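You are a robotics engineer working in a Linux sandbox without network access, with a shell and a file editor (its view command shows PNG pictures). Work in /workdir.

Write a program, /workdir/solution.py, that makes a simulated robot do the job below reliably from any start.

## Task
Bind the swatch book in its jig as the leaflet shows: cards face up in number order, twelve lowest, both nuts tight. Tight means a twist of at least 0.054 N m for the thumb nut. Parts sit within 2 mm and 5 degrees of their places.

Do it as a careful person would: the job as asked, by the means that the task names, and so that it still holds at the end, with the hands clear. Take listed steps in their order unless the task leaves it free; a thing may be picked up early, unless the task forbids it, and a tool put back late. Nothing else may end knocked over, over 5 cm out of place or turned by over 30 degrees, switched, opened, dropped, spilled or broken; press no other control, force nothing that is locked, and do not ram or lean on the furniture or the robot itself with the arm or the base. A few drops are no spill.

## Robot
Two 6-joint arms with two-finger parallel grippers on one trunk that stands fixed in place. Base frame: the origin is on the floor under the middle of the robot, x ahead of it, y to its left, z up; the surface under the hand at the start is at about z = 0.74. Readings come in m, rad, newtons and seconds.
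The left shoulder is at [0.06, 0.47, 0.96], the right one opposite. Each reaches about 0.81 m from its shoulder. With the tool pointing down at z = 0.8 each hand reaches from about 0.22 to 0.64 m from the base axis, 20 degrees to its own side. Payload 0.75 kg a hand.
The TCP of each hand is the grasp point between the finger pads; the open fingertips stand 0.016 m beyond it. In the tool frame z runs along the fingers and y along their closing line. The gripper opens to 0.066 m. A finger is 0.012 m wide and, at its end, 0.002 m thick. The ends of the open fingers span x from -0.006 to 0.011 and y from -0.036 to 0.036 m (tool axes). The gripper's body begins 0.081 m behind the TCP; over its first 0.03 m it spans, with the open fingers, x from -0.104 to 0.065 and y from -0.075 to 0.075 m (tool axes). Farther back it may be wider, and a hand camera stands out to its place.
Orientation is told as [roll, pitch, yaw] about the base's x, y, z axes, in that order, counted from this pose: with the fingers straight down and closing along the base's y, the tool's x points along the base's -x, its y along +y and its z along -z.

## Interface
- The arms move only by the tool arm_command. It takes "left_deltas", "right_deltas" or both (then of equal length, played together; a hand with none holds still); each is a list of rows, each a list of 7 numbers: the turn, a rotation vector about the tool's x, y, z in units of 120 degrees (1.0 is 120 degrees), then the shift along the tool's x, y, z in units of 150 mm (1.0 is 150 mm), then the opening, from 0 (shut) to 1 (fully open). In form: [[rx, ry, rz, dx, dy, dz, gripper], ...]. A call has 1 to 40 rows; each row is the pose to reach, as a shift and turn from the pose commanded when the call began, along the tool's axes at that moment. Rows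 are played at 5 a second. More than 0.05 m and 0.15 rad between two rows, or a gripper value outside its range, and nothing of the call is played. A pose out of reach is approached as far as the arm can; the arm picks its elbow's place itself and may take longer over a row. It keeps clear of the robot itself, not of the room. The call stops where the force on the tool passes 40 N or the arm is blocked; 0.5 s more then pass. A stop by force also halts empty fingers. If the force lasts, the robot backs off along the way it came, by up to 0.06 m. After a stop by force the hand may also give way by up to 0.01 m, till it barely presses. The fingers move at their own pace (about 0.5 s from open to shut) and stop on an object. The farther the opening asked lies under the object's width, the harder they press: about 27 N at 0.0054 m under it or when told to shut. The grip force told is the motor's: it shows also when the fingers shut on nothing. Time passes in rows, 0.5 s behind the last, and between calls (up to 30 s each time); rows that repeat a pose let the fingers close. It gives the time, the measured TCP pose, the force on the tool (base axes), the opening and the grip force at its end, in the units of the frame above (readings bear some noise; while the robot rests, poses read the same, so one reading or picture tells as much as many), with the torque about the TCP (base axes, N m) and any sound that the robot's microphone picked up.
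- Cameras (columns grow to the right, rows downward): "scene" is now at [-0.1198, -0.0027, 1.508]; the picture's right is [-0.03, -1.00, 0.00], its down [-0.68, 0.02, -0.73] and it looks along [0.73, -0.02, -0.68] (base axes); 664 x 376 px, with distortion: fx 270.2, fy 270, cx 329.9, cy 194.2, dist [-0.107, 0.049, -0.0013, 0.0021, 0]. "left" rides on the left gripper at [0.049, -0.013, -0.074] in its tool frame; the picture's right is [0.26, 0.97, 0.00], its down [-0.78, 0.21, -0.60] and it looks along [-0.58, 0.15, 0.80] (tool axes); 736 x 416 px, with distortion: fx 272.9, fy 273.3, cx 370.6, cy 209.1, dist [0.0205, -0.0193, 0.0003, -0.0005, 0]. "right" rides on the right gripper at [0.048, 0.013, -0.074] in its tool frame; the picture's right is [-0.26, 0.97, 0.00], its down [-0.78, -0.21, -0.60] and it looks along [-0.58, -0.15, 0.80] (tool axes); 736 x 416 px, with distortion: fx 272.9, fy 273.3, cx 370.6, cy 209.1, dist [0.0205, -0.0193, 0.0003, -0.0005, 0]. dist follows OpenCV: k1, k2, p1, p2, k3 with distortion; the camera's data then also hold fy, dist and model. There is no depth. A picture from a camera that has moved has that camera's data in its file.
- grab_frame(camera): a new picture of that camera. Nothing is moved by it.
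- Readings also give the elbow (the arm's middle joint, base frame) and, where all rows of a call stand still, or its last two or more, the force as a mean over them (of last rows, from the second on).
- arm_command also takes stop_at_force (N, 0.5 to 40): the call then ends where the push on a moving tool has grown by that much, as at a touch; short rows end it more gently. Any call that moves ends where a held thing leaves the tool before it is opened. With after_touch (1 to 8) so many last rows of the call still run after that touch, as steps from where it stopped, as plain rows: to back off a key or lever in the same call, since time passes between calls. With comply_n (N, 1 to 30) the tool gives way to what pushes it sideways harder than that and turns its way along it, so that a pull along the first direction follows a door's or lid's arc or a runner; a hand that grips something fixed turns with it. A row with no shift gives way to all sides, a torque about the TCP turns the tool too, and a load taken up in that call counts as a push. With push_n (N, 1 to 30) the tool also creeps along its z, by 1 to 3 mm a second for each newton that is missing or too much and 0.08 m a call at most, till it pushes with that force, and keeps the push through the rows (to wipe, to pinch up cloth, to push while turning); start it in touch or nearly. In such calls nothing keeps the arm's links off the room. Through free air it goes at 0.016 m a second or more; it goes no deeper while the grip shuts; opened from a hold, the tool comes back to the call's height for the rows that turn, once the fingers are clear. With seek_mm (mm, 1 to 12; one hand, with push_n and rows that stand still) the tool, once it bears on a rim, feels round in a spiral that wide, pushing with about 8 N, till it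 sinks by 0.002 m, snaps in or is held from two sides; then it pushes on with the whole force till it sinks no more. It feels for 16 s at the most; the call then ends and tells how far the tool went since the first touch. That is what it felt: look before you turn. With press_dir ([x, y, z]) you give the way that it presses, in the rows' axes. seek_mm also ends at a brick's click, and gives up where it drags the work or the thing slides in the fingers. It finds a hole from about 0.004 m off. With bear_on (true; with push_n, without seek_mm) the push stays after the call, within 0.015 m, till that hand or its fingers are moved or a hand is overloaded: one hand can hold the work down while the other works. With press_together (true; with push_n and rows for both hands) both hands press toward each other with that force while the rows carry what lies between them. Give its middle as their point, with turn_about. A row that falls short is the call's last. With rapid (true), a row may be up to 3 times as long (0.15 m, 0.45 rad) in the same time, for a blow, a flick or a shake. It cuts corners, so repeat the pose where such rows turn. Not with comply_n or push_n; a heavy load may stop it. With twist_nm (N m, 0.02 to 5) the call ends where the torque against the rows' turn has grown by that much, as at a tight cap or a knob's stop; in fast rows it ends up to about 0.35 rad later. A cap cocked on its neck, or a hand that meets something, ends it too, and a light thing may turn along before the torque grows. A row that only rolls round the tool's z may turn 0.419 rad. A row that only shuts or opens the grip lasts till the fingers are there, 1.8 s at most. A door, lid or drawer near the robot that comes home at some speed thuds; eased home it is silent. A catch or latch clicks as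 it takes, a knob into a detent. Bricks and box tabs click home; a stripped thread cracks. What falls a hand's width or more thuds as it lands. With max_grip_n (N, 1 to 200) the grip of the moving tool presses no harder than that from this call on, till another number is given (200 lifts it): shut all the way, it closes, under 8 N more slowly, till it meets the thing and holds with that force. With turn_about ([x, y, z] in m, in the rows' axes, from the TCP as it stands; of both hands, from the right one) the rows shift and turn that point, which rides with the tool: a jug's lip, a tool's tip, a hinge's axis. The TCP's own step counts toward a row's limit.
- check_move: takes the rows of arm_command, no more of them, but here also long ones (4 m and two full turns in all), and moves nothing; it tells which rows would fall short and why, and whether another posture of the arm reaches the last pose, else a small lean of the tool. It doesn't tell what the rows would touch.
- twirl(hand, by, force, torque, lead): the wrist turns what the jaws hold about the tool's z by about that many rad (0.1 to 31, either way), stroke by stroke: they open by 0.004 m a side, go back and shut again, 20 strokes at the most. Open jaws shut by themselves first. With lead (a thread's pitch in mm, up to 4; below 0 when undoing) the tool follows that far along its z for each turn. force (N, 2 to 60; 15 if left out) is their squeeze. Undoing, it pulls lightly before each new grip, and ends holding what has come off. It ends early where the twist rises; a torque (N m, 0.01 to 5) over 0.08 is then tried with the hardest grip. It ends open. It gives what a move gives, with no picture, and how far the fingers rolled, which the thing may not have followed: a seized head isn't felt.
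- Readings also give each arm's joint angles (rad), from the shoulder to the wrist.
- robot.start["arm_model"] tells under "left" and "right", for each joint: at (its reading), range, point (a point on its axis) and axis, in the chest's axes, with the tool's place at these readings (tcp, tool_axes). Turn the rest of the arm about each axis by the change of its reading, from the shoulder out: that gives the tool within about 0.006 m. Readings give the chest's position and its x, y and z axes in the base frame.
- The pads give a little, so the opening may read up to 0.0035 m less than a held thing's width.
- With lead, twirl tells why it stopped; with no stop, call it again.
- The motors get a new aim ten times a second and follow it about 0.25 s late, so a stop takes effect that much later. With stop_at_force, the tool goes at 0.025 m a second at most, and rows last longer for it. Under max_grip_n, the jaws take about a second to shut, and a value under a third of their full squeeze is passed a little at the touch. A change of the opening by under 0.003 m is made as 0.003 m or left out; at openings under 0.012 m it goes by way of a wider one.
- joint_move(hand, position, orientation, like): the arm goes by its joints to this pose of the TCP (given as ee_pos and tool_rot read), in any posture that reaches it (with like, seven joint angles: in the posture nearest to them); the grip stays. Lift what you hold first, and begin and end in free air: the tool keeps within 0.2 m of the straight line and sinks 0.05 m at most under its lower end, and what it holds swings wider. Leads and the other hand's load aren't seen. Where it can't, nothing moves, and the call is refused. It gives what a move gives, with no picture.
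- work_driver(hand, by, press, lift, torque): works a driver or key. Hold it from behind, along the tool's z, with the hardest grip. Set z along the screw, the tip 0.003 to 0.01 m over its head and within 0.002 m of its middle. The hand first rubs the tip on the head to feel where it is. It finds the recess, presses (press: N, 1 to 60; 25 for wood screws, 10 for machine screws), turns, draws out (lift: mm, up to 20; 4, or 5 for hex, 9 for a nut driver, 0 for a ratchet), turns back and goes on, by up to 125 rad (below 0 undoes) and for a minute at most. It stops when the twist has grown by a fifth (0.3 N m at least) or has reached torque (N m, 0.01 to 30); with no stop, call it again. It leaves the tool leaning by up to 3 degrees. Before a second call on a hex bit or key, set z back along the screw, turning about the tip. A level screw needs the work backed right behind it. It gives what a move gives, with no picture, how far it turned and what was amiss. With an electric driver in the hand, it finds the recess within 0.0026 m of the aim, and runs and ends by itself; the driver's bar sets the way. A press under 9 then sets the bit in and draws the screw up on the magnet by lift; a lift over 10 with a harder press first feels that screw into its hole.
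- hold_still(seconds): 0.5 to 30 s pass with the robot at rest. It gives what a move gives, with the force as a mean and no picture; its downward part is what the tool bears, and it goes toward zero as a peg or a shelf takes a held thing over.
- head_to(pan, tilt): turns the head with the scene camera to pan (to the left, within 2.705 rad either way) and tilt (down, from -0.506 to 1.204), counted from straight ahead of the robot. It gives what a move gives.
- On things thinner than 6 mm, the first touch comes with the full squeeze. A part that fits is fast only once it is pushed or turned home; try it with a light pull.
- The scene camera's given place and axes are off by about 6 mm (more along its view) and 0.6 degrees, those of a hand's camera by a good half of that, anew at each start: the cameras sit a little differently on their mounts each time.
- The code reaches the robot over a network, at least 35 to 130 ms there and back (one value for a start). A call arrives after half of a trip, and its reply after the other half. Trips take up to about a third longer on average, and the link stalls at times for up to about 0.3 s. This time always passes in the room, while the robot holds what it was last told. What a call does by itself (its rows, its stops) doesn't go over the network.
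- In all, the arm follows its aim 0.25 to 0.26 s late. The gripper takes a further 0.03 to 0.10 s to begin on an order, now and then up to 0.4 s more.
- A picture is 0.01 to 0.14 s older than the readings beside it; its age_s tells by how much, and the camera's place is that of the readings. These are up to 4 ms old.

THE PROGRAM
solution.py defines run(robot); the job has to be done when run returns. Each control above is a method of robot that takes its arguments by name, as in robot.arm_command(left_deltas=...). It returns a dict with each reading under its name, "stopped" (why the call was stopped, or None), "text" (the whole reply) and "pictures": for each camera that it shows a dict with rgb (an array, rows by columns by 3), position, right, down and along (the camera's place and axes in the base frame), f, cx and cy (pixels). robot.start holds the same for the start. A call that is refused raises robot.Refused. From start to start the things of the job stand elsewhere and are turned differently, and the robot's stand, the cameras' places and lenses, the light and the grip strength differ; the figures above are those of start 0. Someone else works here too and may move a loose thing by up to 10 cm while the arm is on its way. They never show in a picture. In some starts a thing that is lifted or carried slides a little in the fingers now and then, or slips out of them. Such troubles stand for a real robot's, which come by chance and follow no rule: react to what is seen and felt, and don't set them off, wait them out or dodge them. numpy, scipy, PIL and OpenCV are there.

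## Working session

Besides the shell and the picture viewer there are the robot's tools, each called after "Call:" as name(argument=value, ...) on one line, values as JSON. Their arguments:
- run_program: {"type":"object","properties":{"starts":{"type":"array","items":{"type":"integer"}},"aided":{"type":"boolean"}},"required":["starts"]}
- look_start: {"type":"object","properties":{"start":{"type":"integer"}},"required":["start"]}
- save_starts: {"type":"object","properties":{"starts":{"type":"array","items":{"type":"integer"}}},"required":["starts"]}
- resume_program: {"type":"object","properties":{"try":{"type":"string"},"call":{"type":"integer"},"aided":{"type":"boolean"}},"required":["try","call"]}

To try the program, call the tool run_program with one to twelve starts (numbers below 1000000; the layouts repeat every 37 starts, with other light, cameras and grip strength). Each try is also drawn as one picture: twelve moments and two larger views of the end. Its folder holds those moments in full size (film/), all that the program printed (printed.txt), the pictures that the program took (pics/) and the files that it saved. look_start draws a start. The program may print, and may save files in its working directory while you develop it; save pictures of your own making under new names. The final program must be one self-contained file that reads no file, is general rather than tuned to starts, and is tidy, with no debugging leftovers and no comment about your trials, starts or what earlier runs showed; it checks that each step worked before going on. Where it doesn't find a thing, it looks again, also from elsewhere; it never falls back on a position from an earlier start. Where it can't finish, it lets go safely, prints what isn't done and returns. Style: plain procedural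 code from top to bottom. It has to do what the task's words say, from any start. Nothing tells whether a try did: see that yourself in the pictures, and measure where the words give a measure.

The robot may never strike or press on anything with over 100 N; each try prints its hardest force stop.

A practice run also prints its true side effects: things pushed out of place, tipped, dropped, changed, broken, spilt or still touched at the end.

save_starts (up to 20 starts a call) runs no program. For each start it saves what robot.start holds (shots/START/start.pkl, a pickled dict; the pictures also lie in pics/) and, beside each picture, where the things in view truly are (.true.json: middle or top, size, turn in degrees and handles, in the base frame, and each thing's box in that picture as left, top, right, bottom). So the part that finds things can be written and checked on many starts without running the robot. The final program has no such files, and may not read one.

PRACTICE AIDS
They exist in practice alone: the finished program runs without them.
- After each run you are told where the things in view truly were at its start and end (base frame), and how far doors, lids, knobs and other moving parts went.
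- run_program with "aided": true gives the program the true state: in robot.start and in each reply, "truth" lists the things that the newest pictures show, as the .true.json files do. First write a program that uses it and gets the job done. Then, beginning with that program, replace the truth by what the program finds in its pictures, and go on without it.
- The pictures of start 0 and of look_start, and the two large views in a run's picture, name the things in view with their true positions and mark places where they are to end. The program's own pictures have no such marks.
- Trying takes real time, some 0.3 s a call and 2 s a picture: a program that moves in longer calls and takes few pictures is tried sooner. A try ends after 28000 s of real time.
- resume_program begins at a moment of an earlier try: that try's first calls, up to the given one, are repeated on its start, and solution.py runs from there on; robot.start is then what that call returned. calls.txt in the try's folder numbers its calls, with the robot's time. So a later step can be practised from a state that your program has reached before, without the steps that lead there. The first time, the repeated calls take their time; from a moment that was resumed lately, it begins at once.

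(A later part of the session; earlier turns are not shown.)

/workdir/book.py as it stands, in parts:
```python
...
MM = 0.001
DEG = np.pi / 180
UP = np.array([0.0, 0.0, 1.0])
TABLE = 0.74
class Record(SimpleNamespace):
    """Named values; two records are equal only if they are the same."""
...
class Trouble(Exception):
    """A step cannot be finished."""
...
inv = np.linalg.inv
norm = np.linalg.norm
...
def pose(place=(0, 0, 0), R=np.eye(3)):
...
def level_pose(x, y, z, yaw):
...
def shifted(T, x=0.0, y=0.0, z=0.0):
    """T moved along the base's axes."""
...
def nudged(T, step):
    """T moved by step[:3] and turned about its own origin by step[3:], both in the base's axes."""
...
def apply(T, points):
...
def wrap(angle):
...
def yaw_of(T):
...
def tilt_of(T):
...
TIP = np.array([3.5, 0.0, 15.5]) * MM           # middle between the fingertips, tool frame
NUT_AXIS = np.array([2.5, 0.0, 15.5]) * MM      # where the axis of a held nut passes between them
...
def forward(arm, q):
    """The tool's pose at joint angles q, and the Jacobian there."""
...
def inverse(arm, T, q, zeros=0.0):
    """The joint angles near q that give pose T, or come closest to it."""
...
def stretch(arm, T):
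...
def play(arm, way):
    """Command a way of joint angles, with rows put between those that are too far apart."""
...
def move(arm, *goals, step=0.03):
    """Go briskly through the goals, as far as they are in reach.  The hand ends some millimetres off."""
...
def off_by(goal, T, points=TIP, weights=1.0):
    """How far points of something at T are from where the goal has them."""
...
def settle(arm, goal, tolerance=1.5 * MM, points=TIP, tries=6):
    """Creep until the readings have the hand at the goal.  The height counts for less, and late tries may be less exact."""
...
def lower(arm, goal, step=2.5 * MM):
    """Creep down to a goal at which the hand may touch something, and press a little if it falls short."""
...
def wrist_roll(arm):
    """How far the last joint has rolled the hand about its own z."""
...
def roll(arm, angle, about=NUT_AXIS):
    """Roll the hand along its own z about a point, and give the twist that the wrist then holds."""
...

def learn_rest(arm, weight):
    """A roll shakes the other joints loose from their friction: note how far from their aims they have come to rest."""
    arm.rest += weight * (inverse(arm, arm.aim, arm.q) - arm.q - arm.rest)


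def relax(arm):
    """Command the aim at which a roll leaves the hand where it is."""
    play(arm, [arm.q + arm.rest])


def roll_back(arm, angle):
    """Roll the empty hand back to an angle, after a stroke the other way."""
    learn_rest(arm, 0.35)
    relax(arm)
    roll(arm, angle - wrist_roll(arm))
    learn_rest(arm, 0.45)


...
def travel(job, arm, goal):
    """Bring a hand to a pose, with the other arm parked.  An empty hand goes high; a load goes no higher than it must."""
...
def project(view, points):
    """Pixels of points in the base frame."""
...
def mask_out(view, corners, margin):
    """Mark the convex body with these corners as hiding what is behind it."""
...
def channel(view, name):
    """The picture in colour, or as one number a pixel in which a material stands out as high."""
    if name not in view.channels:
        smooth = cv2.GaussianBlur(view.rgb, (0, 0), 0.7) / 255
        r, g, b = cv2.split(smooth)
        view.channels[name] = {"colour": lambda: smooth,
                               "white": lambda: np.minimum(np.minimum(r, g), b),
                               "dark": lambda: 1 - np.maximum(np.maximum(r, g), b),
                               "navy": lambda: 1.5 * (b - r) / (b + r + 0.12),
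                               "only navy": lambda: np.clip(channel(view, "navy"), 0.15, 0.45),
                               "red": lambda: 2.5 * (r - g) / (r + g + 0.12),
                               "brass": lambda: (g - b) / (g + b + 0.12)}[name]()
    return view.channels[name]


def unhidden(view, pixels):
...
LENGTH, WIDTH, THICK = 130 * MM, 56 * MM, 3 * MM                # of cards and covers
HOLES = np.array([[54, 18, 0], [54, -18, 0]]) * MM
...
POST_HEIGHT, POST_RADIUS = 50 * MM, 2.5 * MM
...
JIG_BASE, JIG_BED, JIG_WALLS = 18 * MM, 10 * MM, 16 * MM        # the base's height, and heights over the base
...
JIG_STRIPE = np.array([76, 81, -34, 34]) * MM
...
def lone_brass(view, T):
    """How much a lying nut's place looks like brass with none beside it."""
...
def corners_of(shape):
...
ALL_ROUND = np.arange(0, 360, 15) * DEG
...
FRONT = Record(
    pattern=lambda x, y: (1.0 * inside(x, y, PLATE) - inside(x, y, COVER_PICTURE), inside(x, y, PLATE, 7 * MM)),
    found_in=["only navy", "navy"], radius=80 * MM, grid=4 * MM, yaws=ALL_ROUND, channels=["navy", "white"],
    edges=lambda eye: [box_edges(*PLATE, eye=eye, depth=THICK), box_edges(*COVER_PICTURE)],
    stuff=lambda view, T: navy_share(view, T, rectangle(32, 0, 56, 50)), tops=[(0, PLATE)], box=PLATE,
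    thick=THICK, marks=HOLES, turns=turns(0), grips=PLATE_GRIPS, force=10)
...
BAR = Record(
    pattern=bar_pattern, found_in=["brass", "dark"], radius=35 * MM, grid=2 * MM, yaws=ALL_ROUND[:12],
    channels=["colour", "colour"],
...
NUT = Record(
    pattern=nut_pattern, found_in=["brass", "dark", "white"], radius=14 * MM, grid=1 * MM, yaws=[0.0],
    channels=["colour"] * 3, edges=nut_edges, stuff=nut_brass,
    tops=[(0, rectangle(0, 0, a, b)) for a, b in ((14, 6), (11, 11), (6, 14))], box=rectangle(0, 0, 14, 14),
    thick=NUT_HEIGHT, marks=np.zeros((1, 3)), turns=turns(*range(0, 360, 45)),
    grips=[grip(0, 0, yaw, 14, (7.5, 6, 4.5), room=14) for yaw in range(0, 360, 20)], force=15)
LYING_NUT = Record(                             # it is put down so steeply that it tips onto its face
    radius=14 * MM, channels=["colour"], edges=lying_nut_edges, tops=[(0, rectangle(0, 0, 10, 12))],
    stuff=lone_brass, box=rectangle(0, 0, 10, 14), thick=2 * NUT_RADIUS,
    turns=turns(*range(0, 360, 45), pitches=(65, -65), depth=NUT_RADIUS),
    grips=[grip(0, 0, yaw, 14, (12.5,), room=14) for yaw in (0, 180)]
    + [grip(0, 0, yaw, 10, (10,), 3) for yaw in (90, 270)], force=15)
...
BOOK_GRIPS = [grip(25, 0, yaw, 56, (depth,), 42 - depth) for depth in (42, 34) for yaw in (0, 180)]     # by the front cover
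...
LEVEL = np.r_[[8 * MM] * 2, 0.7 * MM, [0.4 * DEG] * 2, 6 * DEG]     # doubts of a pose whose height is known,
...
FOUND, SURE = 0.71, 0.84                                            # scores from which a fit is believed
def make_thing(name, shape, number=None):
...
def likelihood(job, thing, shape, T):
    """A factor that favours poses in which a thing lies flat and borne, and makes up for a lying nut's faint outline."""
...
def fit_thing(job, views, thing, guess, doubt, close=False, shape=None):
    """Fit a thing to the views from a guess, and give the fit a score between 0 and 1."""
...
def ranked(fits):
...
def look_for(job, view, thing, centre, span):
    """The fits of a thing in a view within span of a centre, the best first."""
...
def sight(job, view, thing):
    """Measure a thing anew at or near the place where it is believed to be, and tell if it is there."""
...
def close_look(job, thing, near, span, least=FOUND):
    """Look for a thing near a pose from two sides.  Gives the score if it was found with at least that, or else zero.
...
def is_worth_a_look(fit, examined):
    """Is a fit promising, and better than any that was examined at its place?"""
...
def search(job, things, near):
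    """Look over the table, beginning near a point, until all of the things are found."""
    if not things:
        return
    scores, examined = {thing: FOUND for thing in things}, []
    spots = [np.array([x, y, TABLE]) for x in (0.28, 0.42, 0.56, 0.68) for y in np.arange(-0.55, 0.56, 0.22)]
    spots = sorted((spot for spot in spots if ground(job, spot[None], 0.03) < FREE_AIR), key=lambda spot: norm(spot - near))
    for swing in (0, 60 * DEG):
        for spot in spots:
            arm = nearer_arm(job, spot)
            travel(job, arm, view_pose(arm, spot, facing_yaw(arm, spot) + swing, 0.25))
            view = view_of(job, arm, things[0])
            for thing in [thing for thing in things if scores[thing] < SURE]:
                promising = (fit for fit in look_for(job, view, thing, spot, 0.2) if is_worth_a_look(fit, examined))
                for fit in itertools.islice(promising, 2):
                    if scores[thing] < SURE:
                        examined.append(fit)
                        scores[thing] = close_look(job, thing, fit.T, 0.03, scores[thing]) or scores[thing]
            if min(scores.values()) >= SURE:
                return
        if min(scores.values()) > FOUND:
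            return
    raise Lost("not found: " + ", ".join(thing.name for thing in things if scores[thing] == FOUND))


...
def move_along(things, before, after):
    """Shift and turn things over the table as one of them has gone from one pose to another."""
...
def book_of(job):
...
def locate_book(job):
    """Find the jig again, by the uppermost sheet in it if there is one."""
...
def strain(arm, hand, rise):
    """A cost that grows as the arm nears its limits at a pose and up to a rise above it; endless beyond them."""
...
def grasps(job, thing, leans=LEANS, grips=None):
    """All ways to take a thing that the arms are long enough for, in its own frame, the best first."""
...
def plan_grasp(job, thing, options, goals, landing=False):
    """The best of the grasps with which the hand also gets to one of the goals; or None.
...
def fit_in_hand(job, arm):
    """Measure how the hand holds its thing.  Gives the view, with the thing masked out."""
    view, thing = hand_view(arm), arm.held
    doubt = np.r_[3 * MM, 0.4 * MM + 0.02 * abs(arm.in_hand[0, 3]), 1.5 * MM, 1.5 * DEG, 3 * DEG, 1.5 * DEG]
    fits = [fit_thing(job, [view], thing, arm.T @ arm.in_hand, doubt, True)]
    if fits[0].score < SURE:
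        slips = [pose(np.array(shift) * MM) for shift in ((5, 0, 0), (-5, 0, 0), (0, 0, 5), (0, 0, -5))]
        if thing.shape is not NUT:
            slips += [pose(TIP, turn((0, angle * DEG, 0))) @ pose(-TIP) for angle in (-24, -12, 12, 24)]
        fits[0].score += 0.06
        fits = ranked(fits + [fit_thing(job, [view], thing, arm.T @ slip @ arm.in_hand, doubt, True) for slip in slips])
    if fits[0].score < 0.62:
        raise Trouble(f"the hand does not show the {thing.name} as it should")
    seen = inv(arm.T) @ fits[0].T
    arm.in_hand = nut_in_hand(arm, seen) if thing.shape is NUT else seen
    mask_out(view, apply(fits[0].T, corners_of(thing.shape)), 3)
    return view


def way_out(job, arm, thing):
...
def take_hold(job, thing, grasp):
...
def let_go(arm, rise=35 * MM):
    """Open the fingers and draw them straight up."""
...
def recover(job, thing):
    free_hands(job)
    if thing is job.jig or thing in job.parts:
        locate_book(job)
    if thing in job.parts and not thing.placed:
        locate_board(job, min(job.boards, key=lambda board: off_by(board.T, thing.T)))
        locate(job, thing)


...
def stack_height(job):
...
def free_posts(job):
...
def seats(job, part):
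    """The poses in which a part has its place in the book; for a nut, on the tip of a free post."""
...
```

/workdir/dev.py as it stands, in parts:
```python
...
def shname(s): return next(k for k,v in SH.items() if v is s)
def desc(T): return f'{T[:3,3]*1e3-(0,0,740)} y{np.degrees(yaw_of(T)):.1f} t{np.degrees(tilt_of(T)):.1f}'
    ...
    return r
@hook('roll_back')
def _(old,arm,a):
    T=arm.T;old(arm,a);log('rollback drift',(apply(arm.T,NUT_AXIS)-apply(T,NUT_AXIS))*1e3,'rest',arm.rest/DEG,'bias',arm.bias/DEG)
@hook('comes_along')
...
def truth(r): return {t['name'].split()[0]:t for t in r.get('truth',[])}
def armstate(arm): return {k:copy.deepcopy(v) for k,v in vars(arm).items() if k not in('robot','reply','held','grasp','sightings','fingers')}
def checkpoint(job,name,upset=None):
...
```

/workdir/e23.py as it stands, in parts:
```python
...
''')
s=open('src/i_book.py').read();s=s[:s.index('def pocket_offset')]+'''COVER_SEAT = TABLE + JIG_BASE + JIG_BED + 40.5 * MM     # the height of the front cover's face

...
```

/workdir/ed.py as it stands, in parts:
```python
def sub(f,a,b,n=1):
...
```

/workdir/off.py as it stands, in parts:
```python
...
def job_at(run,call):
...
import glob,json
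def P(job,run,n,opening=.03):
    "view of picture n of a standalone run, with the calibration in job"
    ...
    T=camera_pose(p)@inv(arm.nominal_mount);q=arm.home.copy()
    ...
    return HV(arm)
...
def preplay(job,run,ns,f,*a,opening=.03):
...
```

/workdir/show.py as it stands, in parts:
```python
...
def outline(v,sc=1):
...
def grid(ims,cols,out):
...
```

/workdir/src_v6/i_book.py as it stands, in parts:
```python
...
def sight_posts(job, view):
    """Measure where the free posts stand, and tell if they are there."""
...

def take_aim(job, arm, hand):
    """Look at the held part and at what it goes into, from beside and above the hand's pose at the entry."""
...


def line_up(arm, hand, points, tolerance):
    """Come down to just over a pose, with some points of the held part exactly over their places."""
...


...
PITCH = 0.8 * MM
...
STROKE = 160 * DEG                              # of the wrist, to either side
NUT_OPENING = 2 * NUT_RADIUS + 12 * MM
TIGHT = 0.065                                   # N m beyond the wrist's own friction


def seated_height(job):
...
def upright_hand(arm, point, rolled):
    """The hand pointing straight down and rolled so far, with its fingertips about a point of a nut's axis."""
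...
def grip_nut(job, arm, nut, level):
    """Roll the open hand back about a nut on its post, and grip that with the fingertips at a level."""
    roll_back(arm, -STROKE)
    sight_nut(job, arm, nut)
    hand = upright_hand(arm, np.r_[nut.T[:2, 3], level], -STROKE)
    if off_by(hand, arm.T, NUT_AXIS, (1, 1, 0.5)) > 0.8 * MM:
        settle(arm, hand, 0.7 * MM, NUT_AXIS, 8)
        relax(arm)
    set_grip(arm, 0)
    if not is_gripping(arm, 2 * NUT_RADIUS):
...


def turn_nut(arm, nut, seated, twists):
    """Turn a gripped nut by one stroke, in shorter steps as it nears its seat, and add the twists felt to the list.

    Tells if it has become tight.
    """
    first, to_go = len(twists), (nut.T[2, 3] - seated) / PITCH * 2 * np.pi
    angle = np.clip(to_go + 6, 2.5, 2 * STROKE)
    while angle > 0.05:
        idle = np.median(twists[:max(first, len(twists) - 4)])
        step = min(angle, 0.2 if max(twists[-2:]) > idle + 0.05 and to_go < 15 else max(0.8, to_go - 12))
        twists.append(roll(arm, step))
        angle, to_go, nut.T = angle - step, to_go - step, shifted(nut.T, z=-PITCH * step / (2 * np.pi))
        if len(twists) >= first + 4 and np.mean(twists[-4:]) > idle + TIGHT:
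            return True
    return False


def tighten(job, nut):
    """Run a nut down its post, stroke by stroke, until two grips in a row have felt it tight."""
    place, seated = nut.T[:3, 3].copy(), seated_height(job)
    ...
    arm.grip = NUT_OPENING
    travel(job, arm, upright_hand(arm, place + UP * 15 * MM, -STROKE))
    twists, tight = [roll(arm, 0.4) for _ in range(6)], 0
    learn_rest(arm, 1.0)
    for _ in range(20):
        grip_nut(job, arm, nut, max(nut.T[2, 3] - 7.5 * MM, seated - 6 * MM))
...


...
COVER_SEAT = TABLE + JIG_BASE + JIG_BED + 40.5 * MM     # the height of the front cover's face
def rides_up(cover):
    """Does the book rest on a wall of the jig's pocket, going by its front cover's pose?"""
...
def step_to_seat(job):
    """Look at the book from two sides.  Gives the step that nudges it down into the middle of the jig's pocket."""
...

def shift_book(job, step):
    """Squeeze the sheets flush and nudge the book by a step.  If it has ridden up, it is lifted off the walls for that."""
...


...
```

View /workdir/pics/m.png

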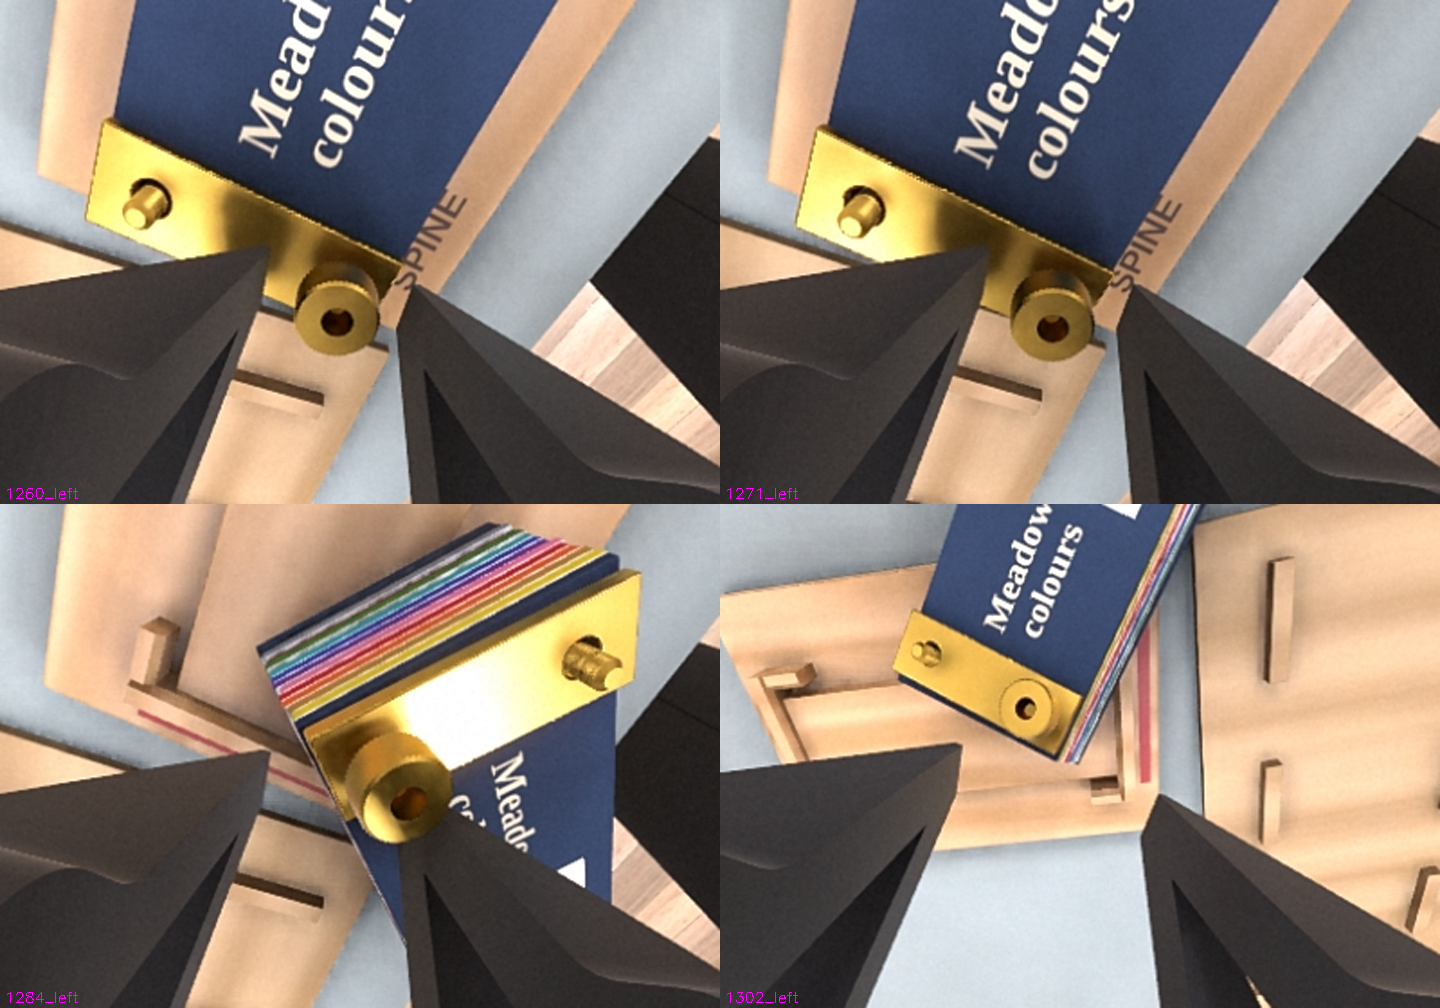

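```bash
cd /workdir && cat > t37.py <<'E'
from off import *
run='044_start301';job=job_at(run,9999)
for a in job.arms: a.held=None
T=level_pose(.438,.014,TABLE+JIG_BASE,91*DEG);job.jig.T=T
for k,p in enumerate(job.parts[:14]): p.T=shifted(T,z=JIG_BED+THICK*(k+1))
job.back.placed=True
for part,n in((job.bar,14),(job.cards[0],1),(job.cards[11],12),(job.nuts[0],15)):
  for k,p in enumerate(job.parts): p.placed=k<n
  hold=part.shape.grips[0];print(part.name)
  for lean in range(-50,51,10):
    if part.shape is NUT and lean: continue
    row=[]
    g=[o for o in grasps(job,Record(shape=part.shape,T=pose((.3,-.3,.76))),[lean*DEG],[hold]) if o.arm.side=='right'][0];arm=g.arm
    v=P(job,run,834,g.width-.001);mask_out(v,apply(arm.T@inv(g.hand),corners_of(part.shape)),3)
    hand=shifted(seats(job,part)[0],z=POST_HEIGHT-stack_height(job)+.022 if part.shape is not NUT else .022)@g.hand
    posts=free_posts(job);pts=apply(job.back.T,np.array([p+UP*z for p in posts for z in np.linspace(stack_height(job),POST_HEIGHT,6)]))
    tips=apply(inv(hand)@job.back.T,posts+UP*POST_HEIGHT);local=tips.mean(0)
    for mode in(0,1):
      for ahead,side in((30,1),(30,1.3),(30,-1)) if not mode else((30,1),(18,1.3),(24,-1),(10,1)):
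        x=tips[:,0].max() if mode else local[0]
        step=hand[:3,:2]@(x-ahead*MM,local[1]+side*(g.width/2+.03));H=shifted(hand,*step-hand[:3,2]*step[2]/hand[2,2])
        row.append(np.mean([unhidden(v,project(v,apply(v.tool@inv(H),pts+(dx,dy,0)))[None]).mean() for dx in(-.004,.004) for dy in(-.004,.004)]))
    print(lean,np.array(row))
E
python t37.py
```

```text
spine bar
-50 [1.   1.   0.94 1.   0.96 1.   0.5 ]
-40 [1.   1.   0.85 1.   0.73 1.   0.5 ]
-30 [1.   1.   0.73 0.96 0.62 1.   0.5 ]
-20 [1.   1.   0.67 0.88 0.58 0.88 0.5 ]
-10 [1.   1.   0.56 0.81 0.54 0.9  0.5 ]
0 [1.   1.   0.5  0.83 0.58 0.94 0.5 ]
10 [1.   1.   0.5  0.94 0.71 1.   0.5 ]
20 [1.   1.   0.5  1.   0.88 1.   0.5 ]
30 [1.   1.   0.52 1.   0.98 1.   0.65]
40 [1.   1.   0.54 1.   1.   1.   0.92]
50 [1.   1.   0.58 1.   1.   1.   0.79]
card 12
-50 [0.56 0.83 0.75 0.56 0.83 0.75 0.46]
-40 [0.54 0.83 0.79 0.54 0.83 0.81 0.5 ]
-30 [0.54 0.83 0.79 0.54 0.83 0.81 0.54]
-20 [0.54 0.83 0.79 0.54 0.83 0.83 0.54]
-10 [0.54 0.83 0.77 0.54 0.83 0.81 0.54]
0 [0.54 0.79 0.5  0.54 0.79 0.75 0.54]
10 [0.62 0.83 0.46 0.62 0.75 0.6  0.48]
20 [0.79 0.98 0.33 0.79 0.79 0.5  0.42]
30 [0.88 0.98 0.25 0.88 0.9  0.44 0.58]
40 [0.92 1.   0.25 0.92 0.92 0.38 0.77]
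50 [0.9  0.96 0.23 0.9  1.   0.35 0.9 ]
card 1
-50 [0.67 1.   0.83 0.67 1.   0.85 0.58]
-40 [0.6  1.   0.88 0.6  1.   0.88 0.6 ]
-30 [0.62 1.   0.85 0.62 1.   0.9  0.62]
-20 [0.62 1.   0.83 0.62 1.   0.92 0.62]
-10 [0.58 1.   0.77 0.58 1.   0.9  0.58]
0 [0.56 1.   0.62 0.56 1.   0.88 0.56]
10 [0.54 1.   0.58 0.54 1.   0.83 0.52]
20 [0.58 0.96 0.54 0.58 0.92 0.71 0.5 ]
30 [0.79 0.96 0.54 0.79 0.75 0.69 0.5 ]
40 [0.96 1.   0.56 0.96 0.79 0.77 0.5 ]
50 [1.   1.   0.52 1.   1.   0.79 0.83]
first nut
0 [1. 1. 1. 1. 1. 1. 1.]
```

```bash
cd /workdir && cat > t38.py <<'E'
from off import *
run='044_start301';job=job_at(run,9999)
for a in job.arms: a.held=None
T=level_pose(.442,.014,TABLE+JIG_BASE,91*DEG);job.jig.T=T
for k,p in enumerate(job.parts[:14]): p.T=shifted(T,z=JIG_BED+THICK*(k+1));p.placed=True
for n in(646,648,650,652):
    v=P(job,run,n,.017);a=v.arm;print(n,apply(inv(a.T)@job.back.T,HOLES+UP*.05)*1e3,tilt_of(a.T)/DEG,stretch(a,a.T),apply(a.T,TIP),a.q/DEG)
job.bar.T=level_pose(.3357,-.2294,.75,1.9*DEG)
g=plan_grasp(job,job.bar,grasps(job,job.bar),seats(job,job.bar));print(g.arm.side,g.total,g.cost,g.effort,tilt_of(g.hand)/DEG,apply(g.hand,TIP),g.goal)
E
python t38.py
```

```text
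646 [[-228.35  -90.81  191.52]
 [-227.28 -126.79  191.88]] 46.2124252978898 0.3004518102983212 [ 0.34 -0.22  0.77] [  18.03   26.38  131.74   86.79   45.6  -148.16]
648 [[53.59 40.96 14.36]
 [28.59 41.02 40.26]] 46.0196410260338 0.5556324984260721 [0.46 0.03 0.86] [ 63.06  50.4   58.38 -48.57  59.6   88.31]
650 [[40.46 49.62  7.83]
 [15.38 49.54 33.65]] 45.84135288832045 0.5464305539493518 [0.46 0.02 0.84] [ 63.04  49.63  62.56 -50.1   57.67  90.75]Traceback (most recent call last):
  File "/workdir/t38.py", line 7, in <module>
    v=P(job,run,n,.017);a=v.arm;print(n,apply(inv(a.T)@job.back.T,HOLES+UP*.05)*1e3,tilt_of(a.T)/DEG,stretch(a,a.T),apply(a.T,TIP),a.q/DEG)
  File "/workdir/off.py", line 22, in P
    arm.q=inverse(arm,T,q);arm.T=true_pose(arm,arm.q);arm.opening=opening;assert off_by(T,forward(arm,arm.q)[0])<1e-3
                                                                                 ^^^^^^^^^^^^^^^^^^^^^^^^^^^^^^^^^^^^
AssertionError
```

```bash
cd /workdir && for r in runs/03[0-8]* runs/040*; do [ -f $r/log.txt ] && grep -q "CHECKPOINT spine bar" $r/log.txt && { echo -n "$r: "; sed -n '/CHECKPOINT front cover/,/CHECKPOINT spine bar/p' $r/log.txt | grep -E "TAKE|TROUBLE|posts" | sed -E 's/^\[[^]]*\] //; s/ at \[.*//; s/posts (True|False).* z[0-9.]* ([0-9./]*).*/\1 \2/' | tr '\n' ';' | cut -c1-260; echo; }; done; sed -i 's/for n in(646,648,650,652)/for n in()/' t38.py; python t38.py
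```

```text
runs/032_start41: 
runs/032_start47: 
runs/032_start54: 
runs/032_start58: TAKE spine bar right cost6.6 lean35;

runs/033_start39: TAKE spine bar right cost6.1 lean40;False 0.85/0.5;True 0.80/1.0;

runs/034_start109: TAKE spine bar right cost1.4 lean10;

runs/034_start77: 
runs/034_start82: 
runs/034_start84: TAKE spine bar right cost8.6 lean45;

runs/034_start91: 
runs/034_start95: TAKE spine bar right cost5.5 lean35;

runs/035_start135: 
runs/035_start136: TAKE spine bar right cost5.3 lean35;TAKE spine bar right cost5.3 lean35;

runs/035_start140: TAKE spine bar right cost5.6 lean5;

runs/035_start142: 
runs/035_start143: TAKE spine bar right cost1.6 lean10;

runs/038_start149: TAKE spine bar right cost0.8 lean0;TAKE spine bar left cost5.0 lean35;False 0.73/0.5;False 0.81/0.5;True 0.81/1.0;

runs/038_start162: TAKE spine bar right cost2.4 lean5;False 0.85/0.5;True 0.80/0.6;

runs/038_start184: TAKE spine bar right cost0.0 lean55;TAKE spine bar right cost7.2 lean40;TAKE spine bar left cost4.1 lean25;True 0.77/0.7;

runs/040_start164: TAKE spine bar right cost9.3 lean35;False 0.85/0.5;True 0.81/0.6;

runs/040_start172: TAKE spine bar right cost6.0 lean50;False 0.86/0.5;True 0.89/0.8;

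runs/040_start180: TAKE spine bar right cost1.6 lean15;True 0.89/1.0;

right 6.869515445250508 4.8838842975206616 0.16882517024907948 45.0 [ 0.  0. -0.] 1
```

```bash
cd /workdir && python - <<'E'
from ed import sub
sub('c','''                               "brass": lambda: (g - b) / (g + b + 0.12)}[name]()''','''                               "brass": lambda: (g - b) / (g + b + 0.12),
                               "gleam": lambda: channel(view, "brass") + 1.3 * g}[name]()''')
sub('d','''found_in=["brass", "dark"], radius=35 * MM''','''found_in=["brass", "dark", "gleam"], radius=35 * MM''')
sub('h','''    mask_out(view, apply(fits[0].T, corners_of(thing.shape)), 3)
    return view
''','''    mask_out(view, apply(fits[0].T, corners_of(thing.shape)), 3)
    arm.view = view
    return view
''')
s=open('src/i_book.py').read()
a=s.index('def take_aim');b=s.index('def line_up')
s=s[:a]+'''def aiming_poses(job, arm, hand):
    """Poses beside a hand's pose; first those within reach from which the fingers and their load leave the goal in sight."""
    is_back = arm.held is job.back
    if is_back:
        tops = apply(job.jig.T, [(JIG_STRIPE[0], 0, 0)])
        points = tops[None]
    else:
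        tops = apply(job.back.T, free_posts(job) + UP * POST_HEIGHT)
        depths = np.linspace(0, POST_HEIGHT - stack_height(job), 6)
        points = tops[:, None] + [(x * MM, y * MM, -depth) for x in (4, -4) for y in (4, -4) for depth in depths]
    x, y, _ = apply(inv(hand), tops.mean(0))
    aside = np.sign((arm.shoulder - tops.mean(0)) @ hand[:3, 1]) * (arm.grasp.width / 2 + (38 if is_back else 30) * MM)
    steps = [hand[:3, :2] @ (x - ahead * MM, y + side * wide * aside)
             for side in (1, -1) for ahead in (30, 18) for wide in (1, 1.3)]

    def drawbacks(T):
        in_sight = unhidden(arm.view, project(arm.view, apply(arm.view.tool @ inv(T), points)))
        return strain(arm, T, 0.0) == np.inf, -min(in_sight.mean(), 0.8)

    return sorted((shifted(hand, *step - hand[:3, 2] * step[2] / hand[2, 2]) for step in steps), key=drawbacks)


def take_aim(job, arm, hand):
    """Look at the held part and at what it goes into, from beside and above the hand's pose at the entry."""
    for place in aiming_poses(job, arm, shifted(hand, z=22 * MM))[:4]:
        travel(job, arm, place)
        view = fit_in_hand(job, arm)
        if sight(job, view, job.jig) if arm.held is job.back else sight_posts(job, view):
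            return
    raise Trouble("the jig is not where it was")


'''+s[b:]
open('src/i_book.py','w').write(s)
E
sed -i "s/'sightings','fingers')/'sightings','fingers','view')/" dev.py; sh build.sh; python t35.py | tail -13 | cut -c1-150; grep -E "close|sight" runs/044_start303/log.txt | cut -c1-140
```

```text
(818, 820) 0.028 0.9242424242424242 [ 335.6 -233.9   10. ] y2.0 t0.0
(818, 820) 0.012 0.9300699300699301 [ 335.48 -234.04   10.  ] y2.0 t0.0
(858, 860) 0.028 0.9236111111111112 [ 339.25 -236.1    10.  ] y6.3 t0.0
(858, 860) 0.012 0.9705882352941176 [ 339.37 -236.03   10.  ] y5.6 t0.0
(873, 875) 0.028 0.8613138686131386 [ 339.59 -236.15   10.  ] y6.4 t0.0
(873, 875) 0.012 0.9607843137254902 [ 339.99 -236.03   10.  ] y5.9 t0.0
[('left', None), ('right', None)] False
818 [ 336.25 -221.01    8.17] y3.4 t16.6 0.40 1.00 stuff 0.92 0.94 [(0.93, '[ 334.76 -234.29   10.  ] y1.9 t0.0')]
820 [ 335.89 -226.03    4.54] y2.1 t5.5 0.66 0.86 stuff 0.87 0.8 [(0.97, '[ 335.6  -233.77   10.  ] y1.9 t0.0')]
858 [ 339.18 -222.96    8.14] y2.4 t7.3 0.35 1.00 stuff 0.94 0.94 [(0.96, '[ 339.64 -236.16   10.  ] y6.2 t0.0')]
860 [ 339.27 -221.04    2.35] y6.2 t4.5 0.44 0.60 stuff 0.98 0.8 [(0.71, '[ 339.54 -235.54   10.  ] y5.5 t0.0')]
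869 [ 337.53 -220.14    5.86] y5.7 t6.2 0.38 1.00 stuff 0.94 0.8 [(0.97, '[ 338.98 -235.03   10.  ] y6.1 t0.0')]
871 [ 338.85 -223.19    8.05] y5.1 t3.5 0.45 1.00 stuff 0.84 0.94 [(0.88, '[ 339.51 -235.95   10.  ] y6.4 t0.0')]
[60 103s r26 v27] close jig 0.97 s0.99/0.99/0.89 [486.52 -37.94  18.34] y90.1 t0.3 
[67 117s r28 v30] close front cover 0.99 s0.99/0.99/0.98 [ 596.79 -256.37   15.99] y87.2 t1.3 
[71 126s r30 v32] close spine bar 0.96 s0.97/0.97/1.00 [ 359.51 -433.08   10.  ] y12.5 t0.0 
[75 134s r34 v34] close first nut 0.00 s0.47/0.47/1.00 [ 0.44 -0.26  0.77] 
[81 146s r36 v37] close back cover 0.90 s0.90/0.95/0.96 [ 667.41 -360.94    5.97] y-109.0 t7.5 
[87 161s r40 v40] close first nut 0.75 s0.75/0.88/0.51 [ 302.07 -258.53    7.31] y-0.7 t26.0 
[91 169s r42 v42] close first nut 0.00 s0.58/0.72/0.47 [ 0.39 -0.45  0.77] 
[95 181s r42 v44] close second nut 0.00 none [ 0.41 -0.46  0.75] 
[99 188s r44 v46] close second nut 0.00 s0.58/0.58/0.49 [ 0.44 -0.25  0.75] 
```

```bash
cd /workdir && python pv.py 044_start303 5 .4 71:135
```

```text
(no output)
```

View /workdir/pics/m.png

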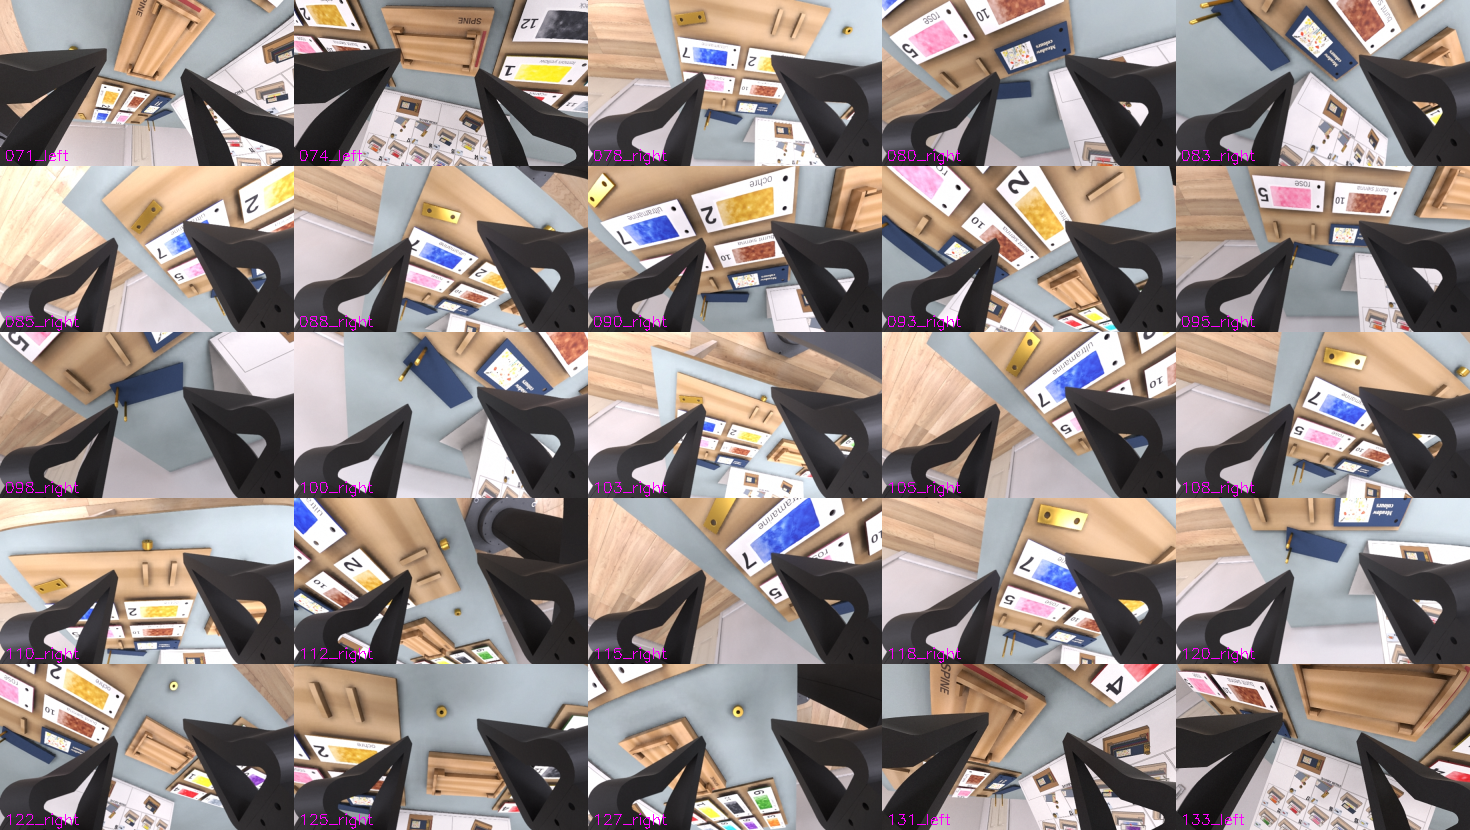

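```bash
cd /workdir && cat > t39.py <<'E'
from off import *
run='044_start303';job=job_at(run,9999)
for n in job.nuts: n.T=None
nut=job.nuts[1];print(desc(job.boards[1].T))
ims=[];vs=[]
for n in(103,110,112):
    v=P(job,run,n,.066);vs.append(v);c=np.array([.302,-.258,.75])
    for span in(.2,.03):
        fs=look_for(job,v,nut,c,span);print(n,span,[(round(float(g.score),2),shname(g.shape),desc(g.T)) for g in fs if norm(g.T[:2,3]-c[:2])<.02][:2])
    best=ranked(fit_thing(job,[v],nut,level_pose(.300+dx,-.258+dy,.755,yaw),LEVEL,shape=LYING_NUT) for yaw in ALL_ROUND[:12] for dx in(-.003,0,.003) for dy in(-.003,0,.003))
    for f in best[:1]: print('  best',f'{f.score:.2f} {f.support:.2f} {f.seen:.2f} {lone_brass(v,f.T):.2f} {likelihood(job,nut,LYING_NUT,f.T)}',desc(f.T))
    v.marks=[('LYING_NUT',best[0].T)];u=project(v,c).astype(int)*5;ims.append(outline(v,5)[max(0,u[1]-150):u[1]+150,u[0]-200:u[0]+200])
print(preplay(job,run,(110,112),book.close_look,nut,pose(c),.03,opening=.066)[0],nut.T is not None and desc(nut.T))
grid(ims,3,'pics/m.png')
E
python t39.py
```

```text
[ 470.1 -325.     6. ] y87.3 t0.0
103 0.2 [(0.63, 'NUT', '[ 300.94 -258.9     9.99] y-0.0 t0.0'), (0.6, 'NUT', '[ 300.82 -259.02   10.26] y-0.0 t0.0')]
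103 0.03 [(0.63, 'NUT', '[ 300.94 -258.9     9.99] y-0.0 t0.0'), (0.6, 'NUT', '[ 300.82 -259.02   10.26] y-0.0 t0.0')]
  best 0.44 0.87 1.00 0.36 1.06 [ 301.46 -259.13   15.  ] y171.2 t0.0
110 0.2 [(0.68, 'NUT', '[ 301.23 -258.81   10.06] y-0.0 t0.1'), (0.67, 'NUT', '[ 302.97 -258.97    8.56] y0.3 t17.0')]
110 0.03 [(0.84, 'LYING_NUT', '[ 302.2  -258.88   13.95] y-4.5 t0.0'), (0.83, 'LYING_NUT', '[ 301.81 -258.88   15.  ] y-4.6 t0.0')]
  best 0.83 0.83 1.00 0.71 1.06 [ 301.83 -258.86   14.99] y175.4 t0.0
112 0.2 [(0.47, 'NUT', '[ 300.45 -260.04   10.04] y0.0 t0.0'), (0.43, 'NUT', '[ 299.7  -261.19   14.45] y-0.0 t0.0')]
112 0.03 [(0.65, 'LYING_NUT', '[ 301.64 -262.78   15.01] y-7.8 t0.0'), (0.65, 'LYING_NUT', '[ 300.43 -262.21   15.  ] y92.5 t0.0')]
  best 0.88 0.83 1.00 0.90 1.06 [ 300.6  -258.88   14.97] y-3.9 t0.0
0.945686274509804 [ 301.88 -258.89   14.87] y-4.3 t0.0
```

View /workdir/pics/m.png

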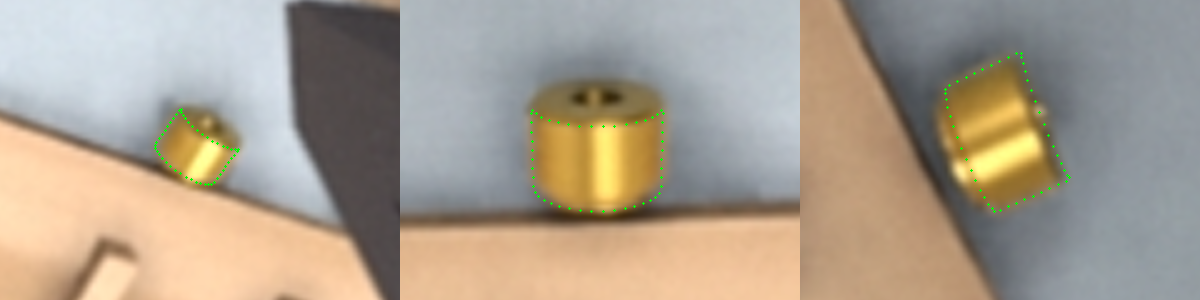

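```bash
cd /workdir && python - <<'E'
from ed import sub
sub('f','''    scores, examined = {thing: FOUND for thing in things}, []
''','''    scores, examined = {thing: FOUND for thing in things}, {thing: [] for thing in things}
''')
sub('f','''                promising = (fit for fit in look_for(job, view, thing, spot, 0.2) if is_worth_a_look(fit, examined))
''','''                promising = (fit for fit in look_for(job, view, thing, spot, 0.2) if is_worth_a_look(fit, examined[thing]))
''')
sub('f','examined.append(fit)','examined[thing].append(fit)')
sub('b','''def relax(arm):
    """Command the aim at which a roll leaves the hand where it is."""
    play(arm, [arm.q + arm.rest])


def roll_back(arm, angle):
    """Roll the empty hand back to an angle, after a stroke the other way."""
    learn_rest(arm, 0.35)
    relax(arm)
    roll(arm, angle - wrist_roll(arm))
    learn_rest(arm, 0.45)
''','''def relax(arm, depth=0.0):
    """Command the aim at which a roll leaves the hand where it is; with a depth, at which it bears straight down."""
    rises = forward(arm, arm.q)[1][2]
    play(arm, [arm.q + arm.rest - depth * rises / (rises @ rises)])


def roll_to(arm, angle, weight):
    """Roll the empty hand to an angle.  That shakes the other joints loose from their friction: note where they rest."""
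    relax(arm)
    roll(arm, angle - wrist_roll(arm))
    arm.rest += weight * (inverse(arm, arm.aim, arm.q) - arm.q - arm.rest)
''')
sub('b','''def learn_rest(arm, weight):
    """A roll shakes the other joints loose from their friction: note how far from their aims they have come to rest."""
    arm.rest += weight * (inverse(arm, arm.aim, arm.q) - arm.q - arm.rest)


''','')
sub('i','''TIGHT = 0.065                                   # N m beyond the wrist's own friction
''','''TIGHT = 0.065                                   # N m beyond the wrist's own friction
BEARING = 7 * MM                                # of the aim under a turning hand, to keep the light book down in its pocket
''')
sub('i','''    roll_back(arm, -STROKE)
''','''    roll_to(arm, -STROKE, 0.7)
''')
sub('i','''        settle(arm, hand, 0.7 * MM, NUT_AXIS, 8)
        relax(arm)
''','''        settle(arm, hand, 0.7 * MM, NUT_AXIS, 8)
''')
s=open('src/i_book.py').read()
a=s.index('def turn_nut');b=s.index('def tighten')
s=s[:a]+'''def turn_nut(arm, nut, seated, twists):
    """Turn a gripped nut by one stroke, in shorter steps as it nears its seat, and add the twists felt to the list.

    Tells if it has become tight.  The stroke also ends if the hand rises, as it then lifts the book.
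    """
    first, to_go, level, is_tight = len(twists), (nut.T[2, 3] - seated) / PITCH * 2 * np.pi, arm.T[2, 3], False
    angle = np.clip(to_go + 6, 2.5, 2 * STROKE)
    relax(arm, BEARING)
    while angle > 0.05 and not is_tight and arm.T[2, 3] < level + 1.5 * MM:
        idle = np.median(twists[:max(first, len(twists) - 4)])
        step = min(angle, 0.2 if max(twists[-2:]) > idle + 0.05 else np.clip(to_go - 14, 0.8, 1.6))
        twists.append(roll(arm, step))
        angle, to_go, nut.T = angle - step, to_go - step, shifted(nut.T, z=-PITCH * step / (2 * np.pi))
        is_tight = len(twists) >= first + 4 and np.mean(twists[-4:]) > idle + TIGHT
    relax(arm)
    return is_tight


'''+s[b:]
open('src/i_book.py','w').write(s)
sub('i','''    travel(job, arm, upright_hand(arm, place + UP * 15 * MM, -STROKE))
    twists, tight = [roll(arm, 0.4) for _ in range(6)], 0
    learn_rest(arm, 1.0)
''','''    travel(job, arm, upright_hand(arm, place + UP * 20 * MM, -STROKE))
    twists, tight = [roll(arm, 0.4) for _ in range(6)], 0
    for angle in (-STROKE, STROKE):
        roll_to(arm, angle, 1.0)
''')
s=open('src/i_book.py').read()
a=s.index('def shift_book')
s=s[:a]+'''def is_out(job, step):
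    """Is the book out of the jig's pocket, going by the step to its seat?"""
    return rides_up(job.front.T) or off_by(nudged(job.front.T, step), job.front.T, corners_of(FRONT)) > 12 * MM


def shift_book(job, step):
    """Squeeze the sheets flush and nudge the book by a step.  If it is out of the pocket, it is lifted over the walls."""
    cover, lifted = job.front, is_out(job, step)
    seat = nudged(cover.T, step)
    grasp = plan_grasp(job, cover, grasps(job, cover, grips=BOOK_GRIPS), [seat])
    if not grasp:
        raise Trouble("there is no way to take the book")
    take_hold(job, cover, grasp)
    arm, hand = grasp.arm, (seat if lifted else nudged(cover.T, step)) @ grasp.hand
    if lifted:
        rise = np.clip(off_by(hand, arm.T), 10 * MM, 40 * MM)
        move(arm, shifted(arm.T, z=rise), shifted(hand, z=rise), step=6 * MM)
    settle(arm, shifted(hand, z=8 * MM * lifted), 0.5 * MM, tries=5)
    if lifted:
        lower(arm, hand, 1.2 * MM)
    move_along(book_of(job)[1:], cover.T, hand @ inv(grasp.hand))
    cover.T = level_pose(*cover.T[:2, 3], COVER_SEAT, yaw_of(cover.T))
    let_go(arm, grasp.rise + 10 * MM)


def square_book(job, last=None):
    """See that the book lies on the jig's bed.  After the bar it is squeezed flush; then and after both nuts, centred."""
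    for count in range(6):
        step = step_to_seat(job)
        centred = off_by(nudged(job.front.T, step), job.front.T, [np.zeros(3), HOLES.mean(0)]) < 1.25 * MM
        may_rest = (count or last is not job.bar) and (centred or count > 2 or last not in (job.bar, job.nuts[1]))
        if may_rest and not is_out(job, step):
            return
        shift_book(job, step)
    raise Trouble("the book does not go down into the jig")


def return_book(job):
    """Find the book wherever a turning nut has taken it, and lay it into the jig again."""
    seen, before = make_thing("book", FRONT), job.front.T
    if close_look(job, seen, before, 0.12):
        is_swung = abs(wrap(yaw_of(seen.T) - yaw_of(before))) > 25 * DEG
        move_along(book_of(job)[int(is_swung):], before, seen.T)
        job.front.T = seen.T
    square_book(job)


'''
open('src/i_book.py','w').write(s)
sub('h','''    if thing is job.jig or thing in job.parts:
        locate_book(job)
''','''    if job.bar.placed and thing in job.nuts + [job.jig]:
        return_book(job)
    elif thing is job.jig or thing in job.parts:
        locate_book(job)
''')
E
awk 'length>124{print FILENAME": "$0}' src/*.py; sh build.sh
sed -i "s/@hook('roll_back')/@hook('roll_to')/; s/^def _(old,arm,a):\$/def _(old,arm,a,w):/; s/T=arm.T;old(arm,a);log('rollback/T=arm.T;old(arm,a,w);log('rollback/" dev.py
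cat > t40.py <<'E'
from off import *
run='044_start303';job=job_at(run,9999)
T=level_pose(.381,-.042,TABLE+JIG_BASE,88*DEG);job.jig.T=T;job.back.T=shifted(T,z=.013)
for k,p in enumerate(job.parts[:15]): p.T=seats(job,p)[0];p.placed=True
for n in job.nuts: n.T=None
ims=[]
for ns in((1289,1291),(1293,1295),(1304,1306),(1300,1302)):
    seen=make_thing('book',FRONT);r,vs=preplay(job,run,ns,book.close_look,seen,job.front.T,.12,opening=.032);print(ns,r,r and desc(seen.T),best(seen))
    for v in vs:
        if r: v.marks=[('FRONT',seen.T)]
        ims.append(outline(v,1)[:260,130:610])
v=P(job,run,1293,.032);print(sight(job,v,job.jig),desc(job.jig.T))
grid(ims,3,'pics/m.png')
E
sed -i "s/^def P(job,run,n,opening=.03):/VIEWS.append(dict(marks=[]))\ndef P(job,run,n,opening=.03):/" off.py; python t40.py
```

```text
src/i_book.py:     """Poses beside a hand's pose; first those within reach from which the fingers and their load leave the goal in sight."""
(1289, 1291) 0.0 0.0 none
(1293, 1295) 0.0 0.0 none
(1304, 1306) 0.0 0.0 none
(1300, 1302) 0.0 0.0 none
True [377.2  -36.44  18.39] y88.8 t0.0
```

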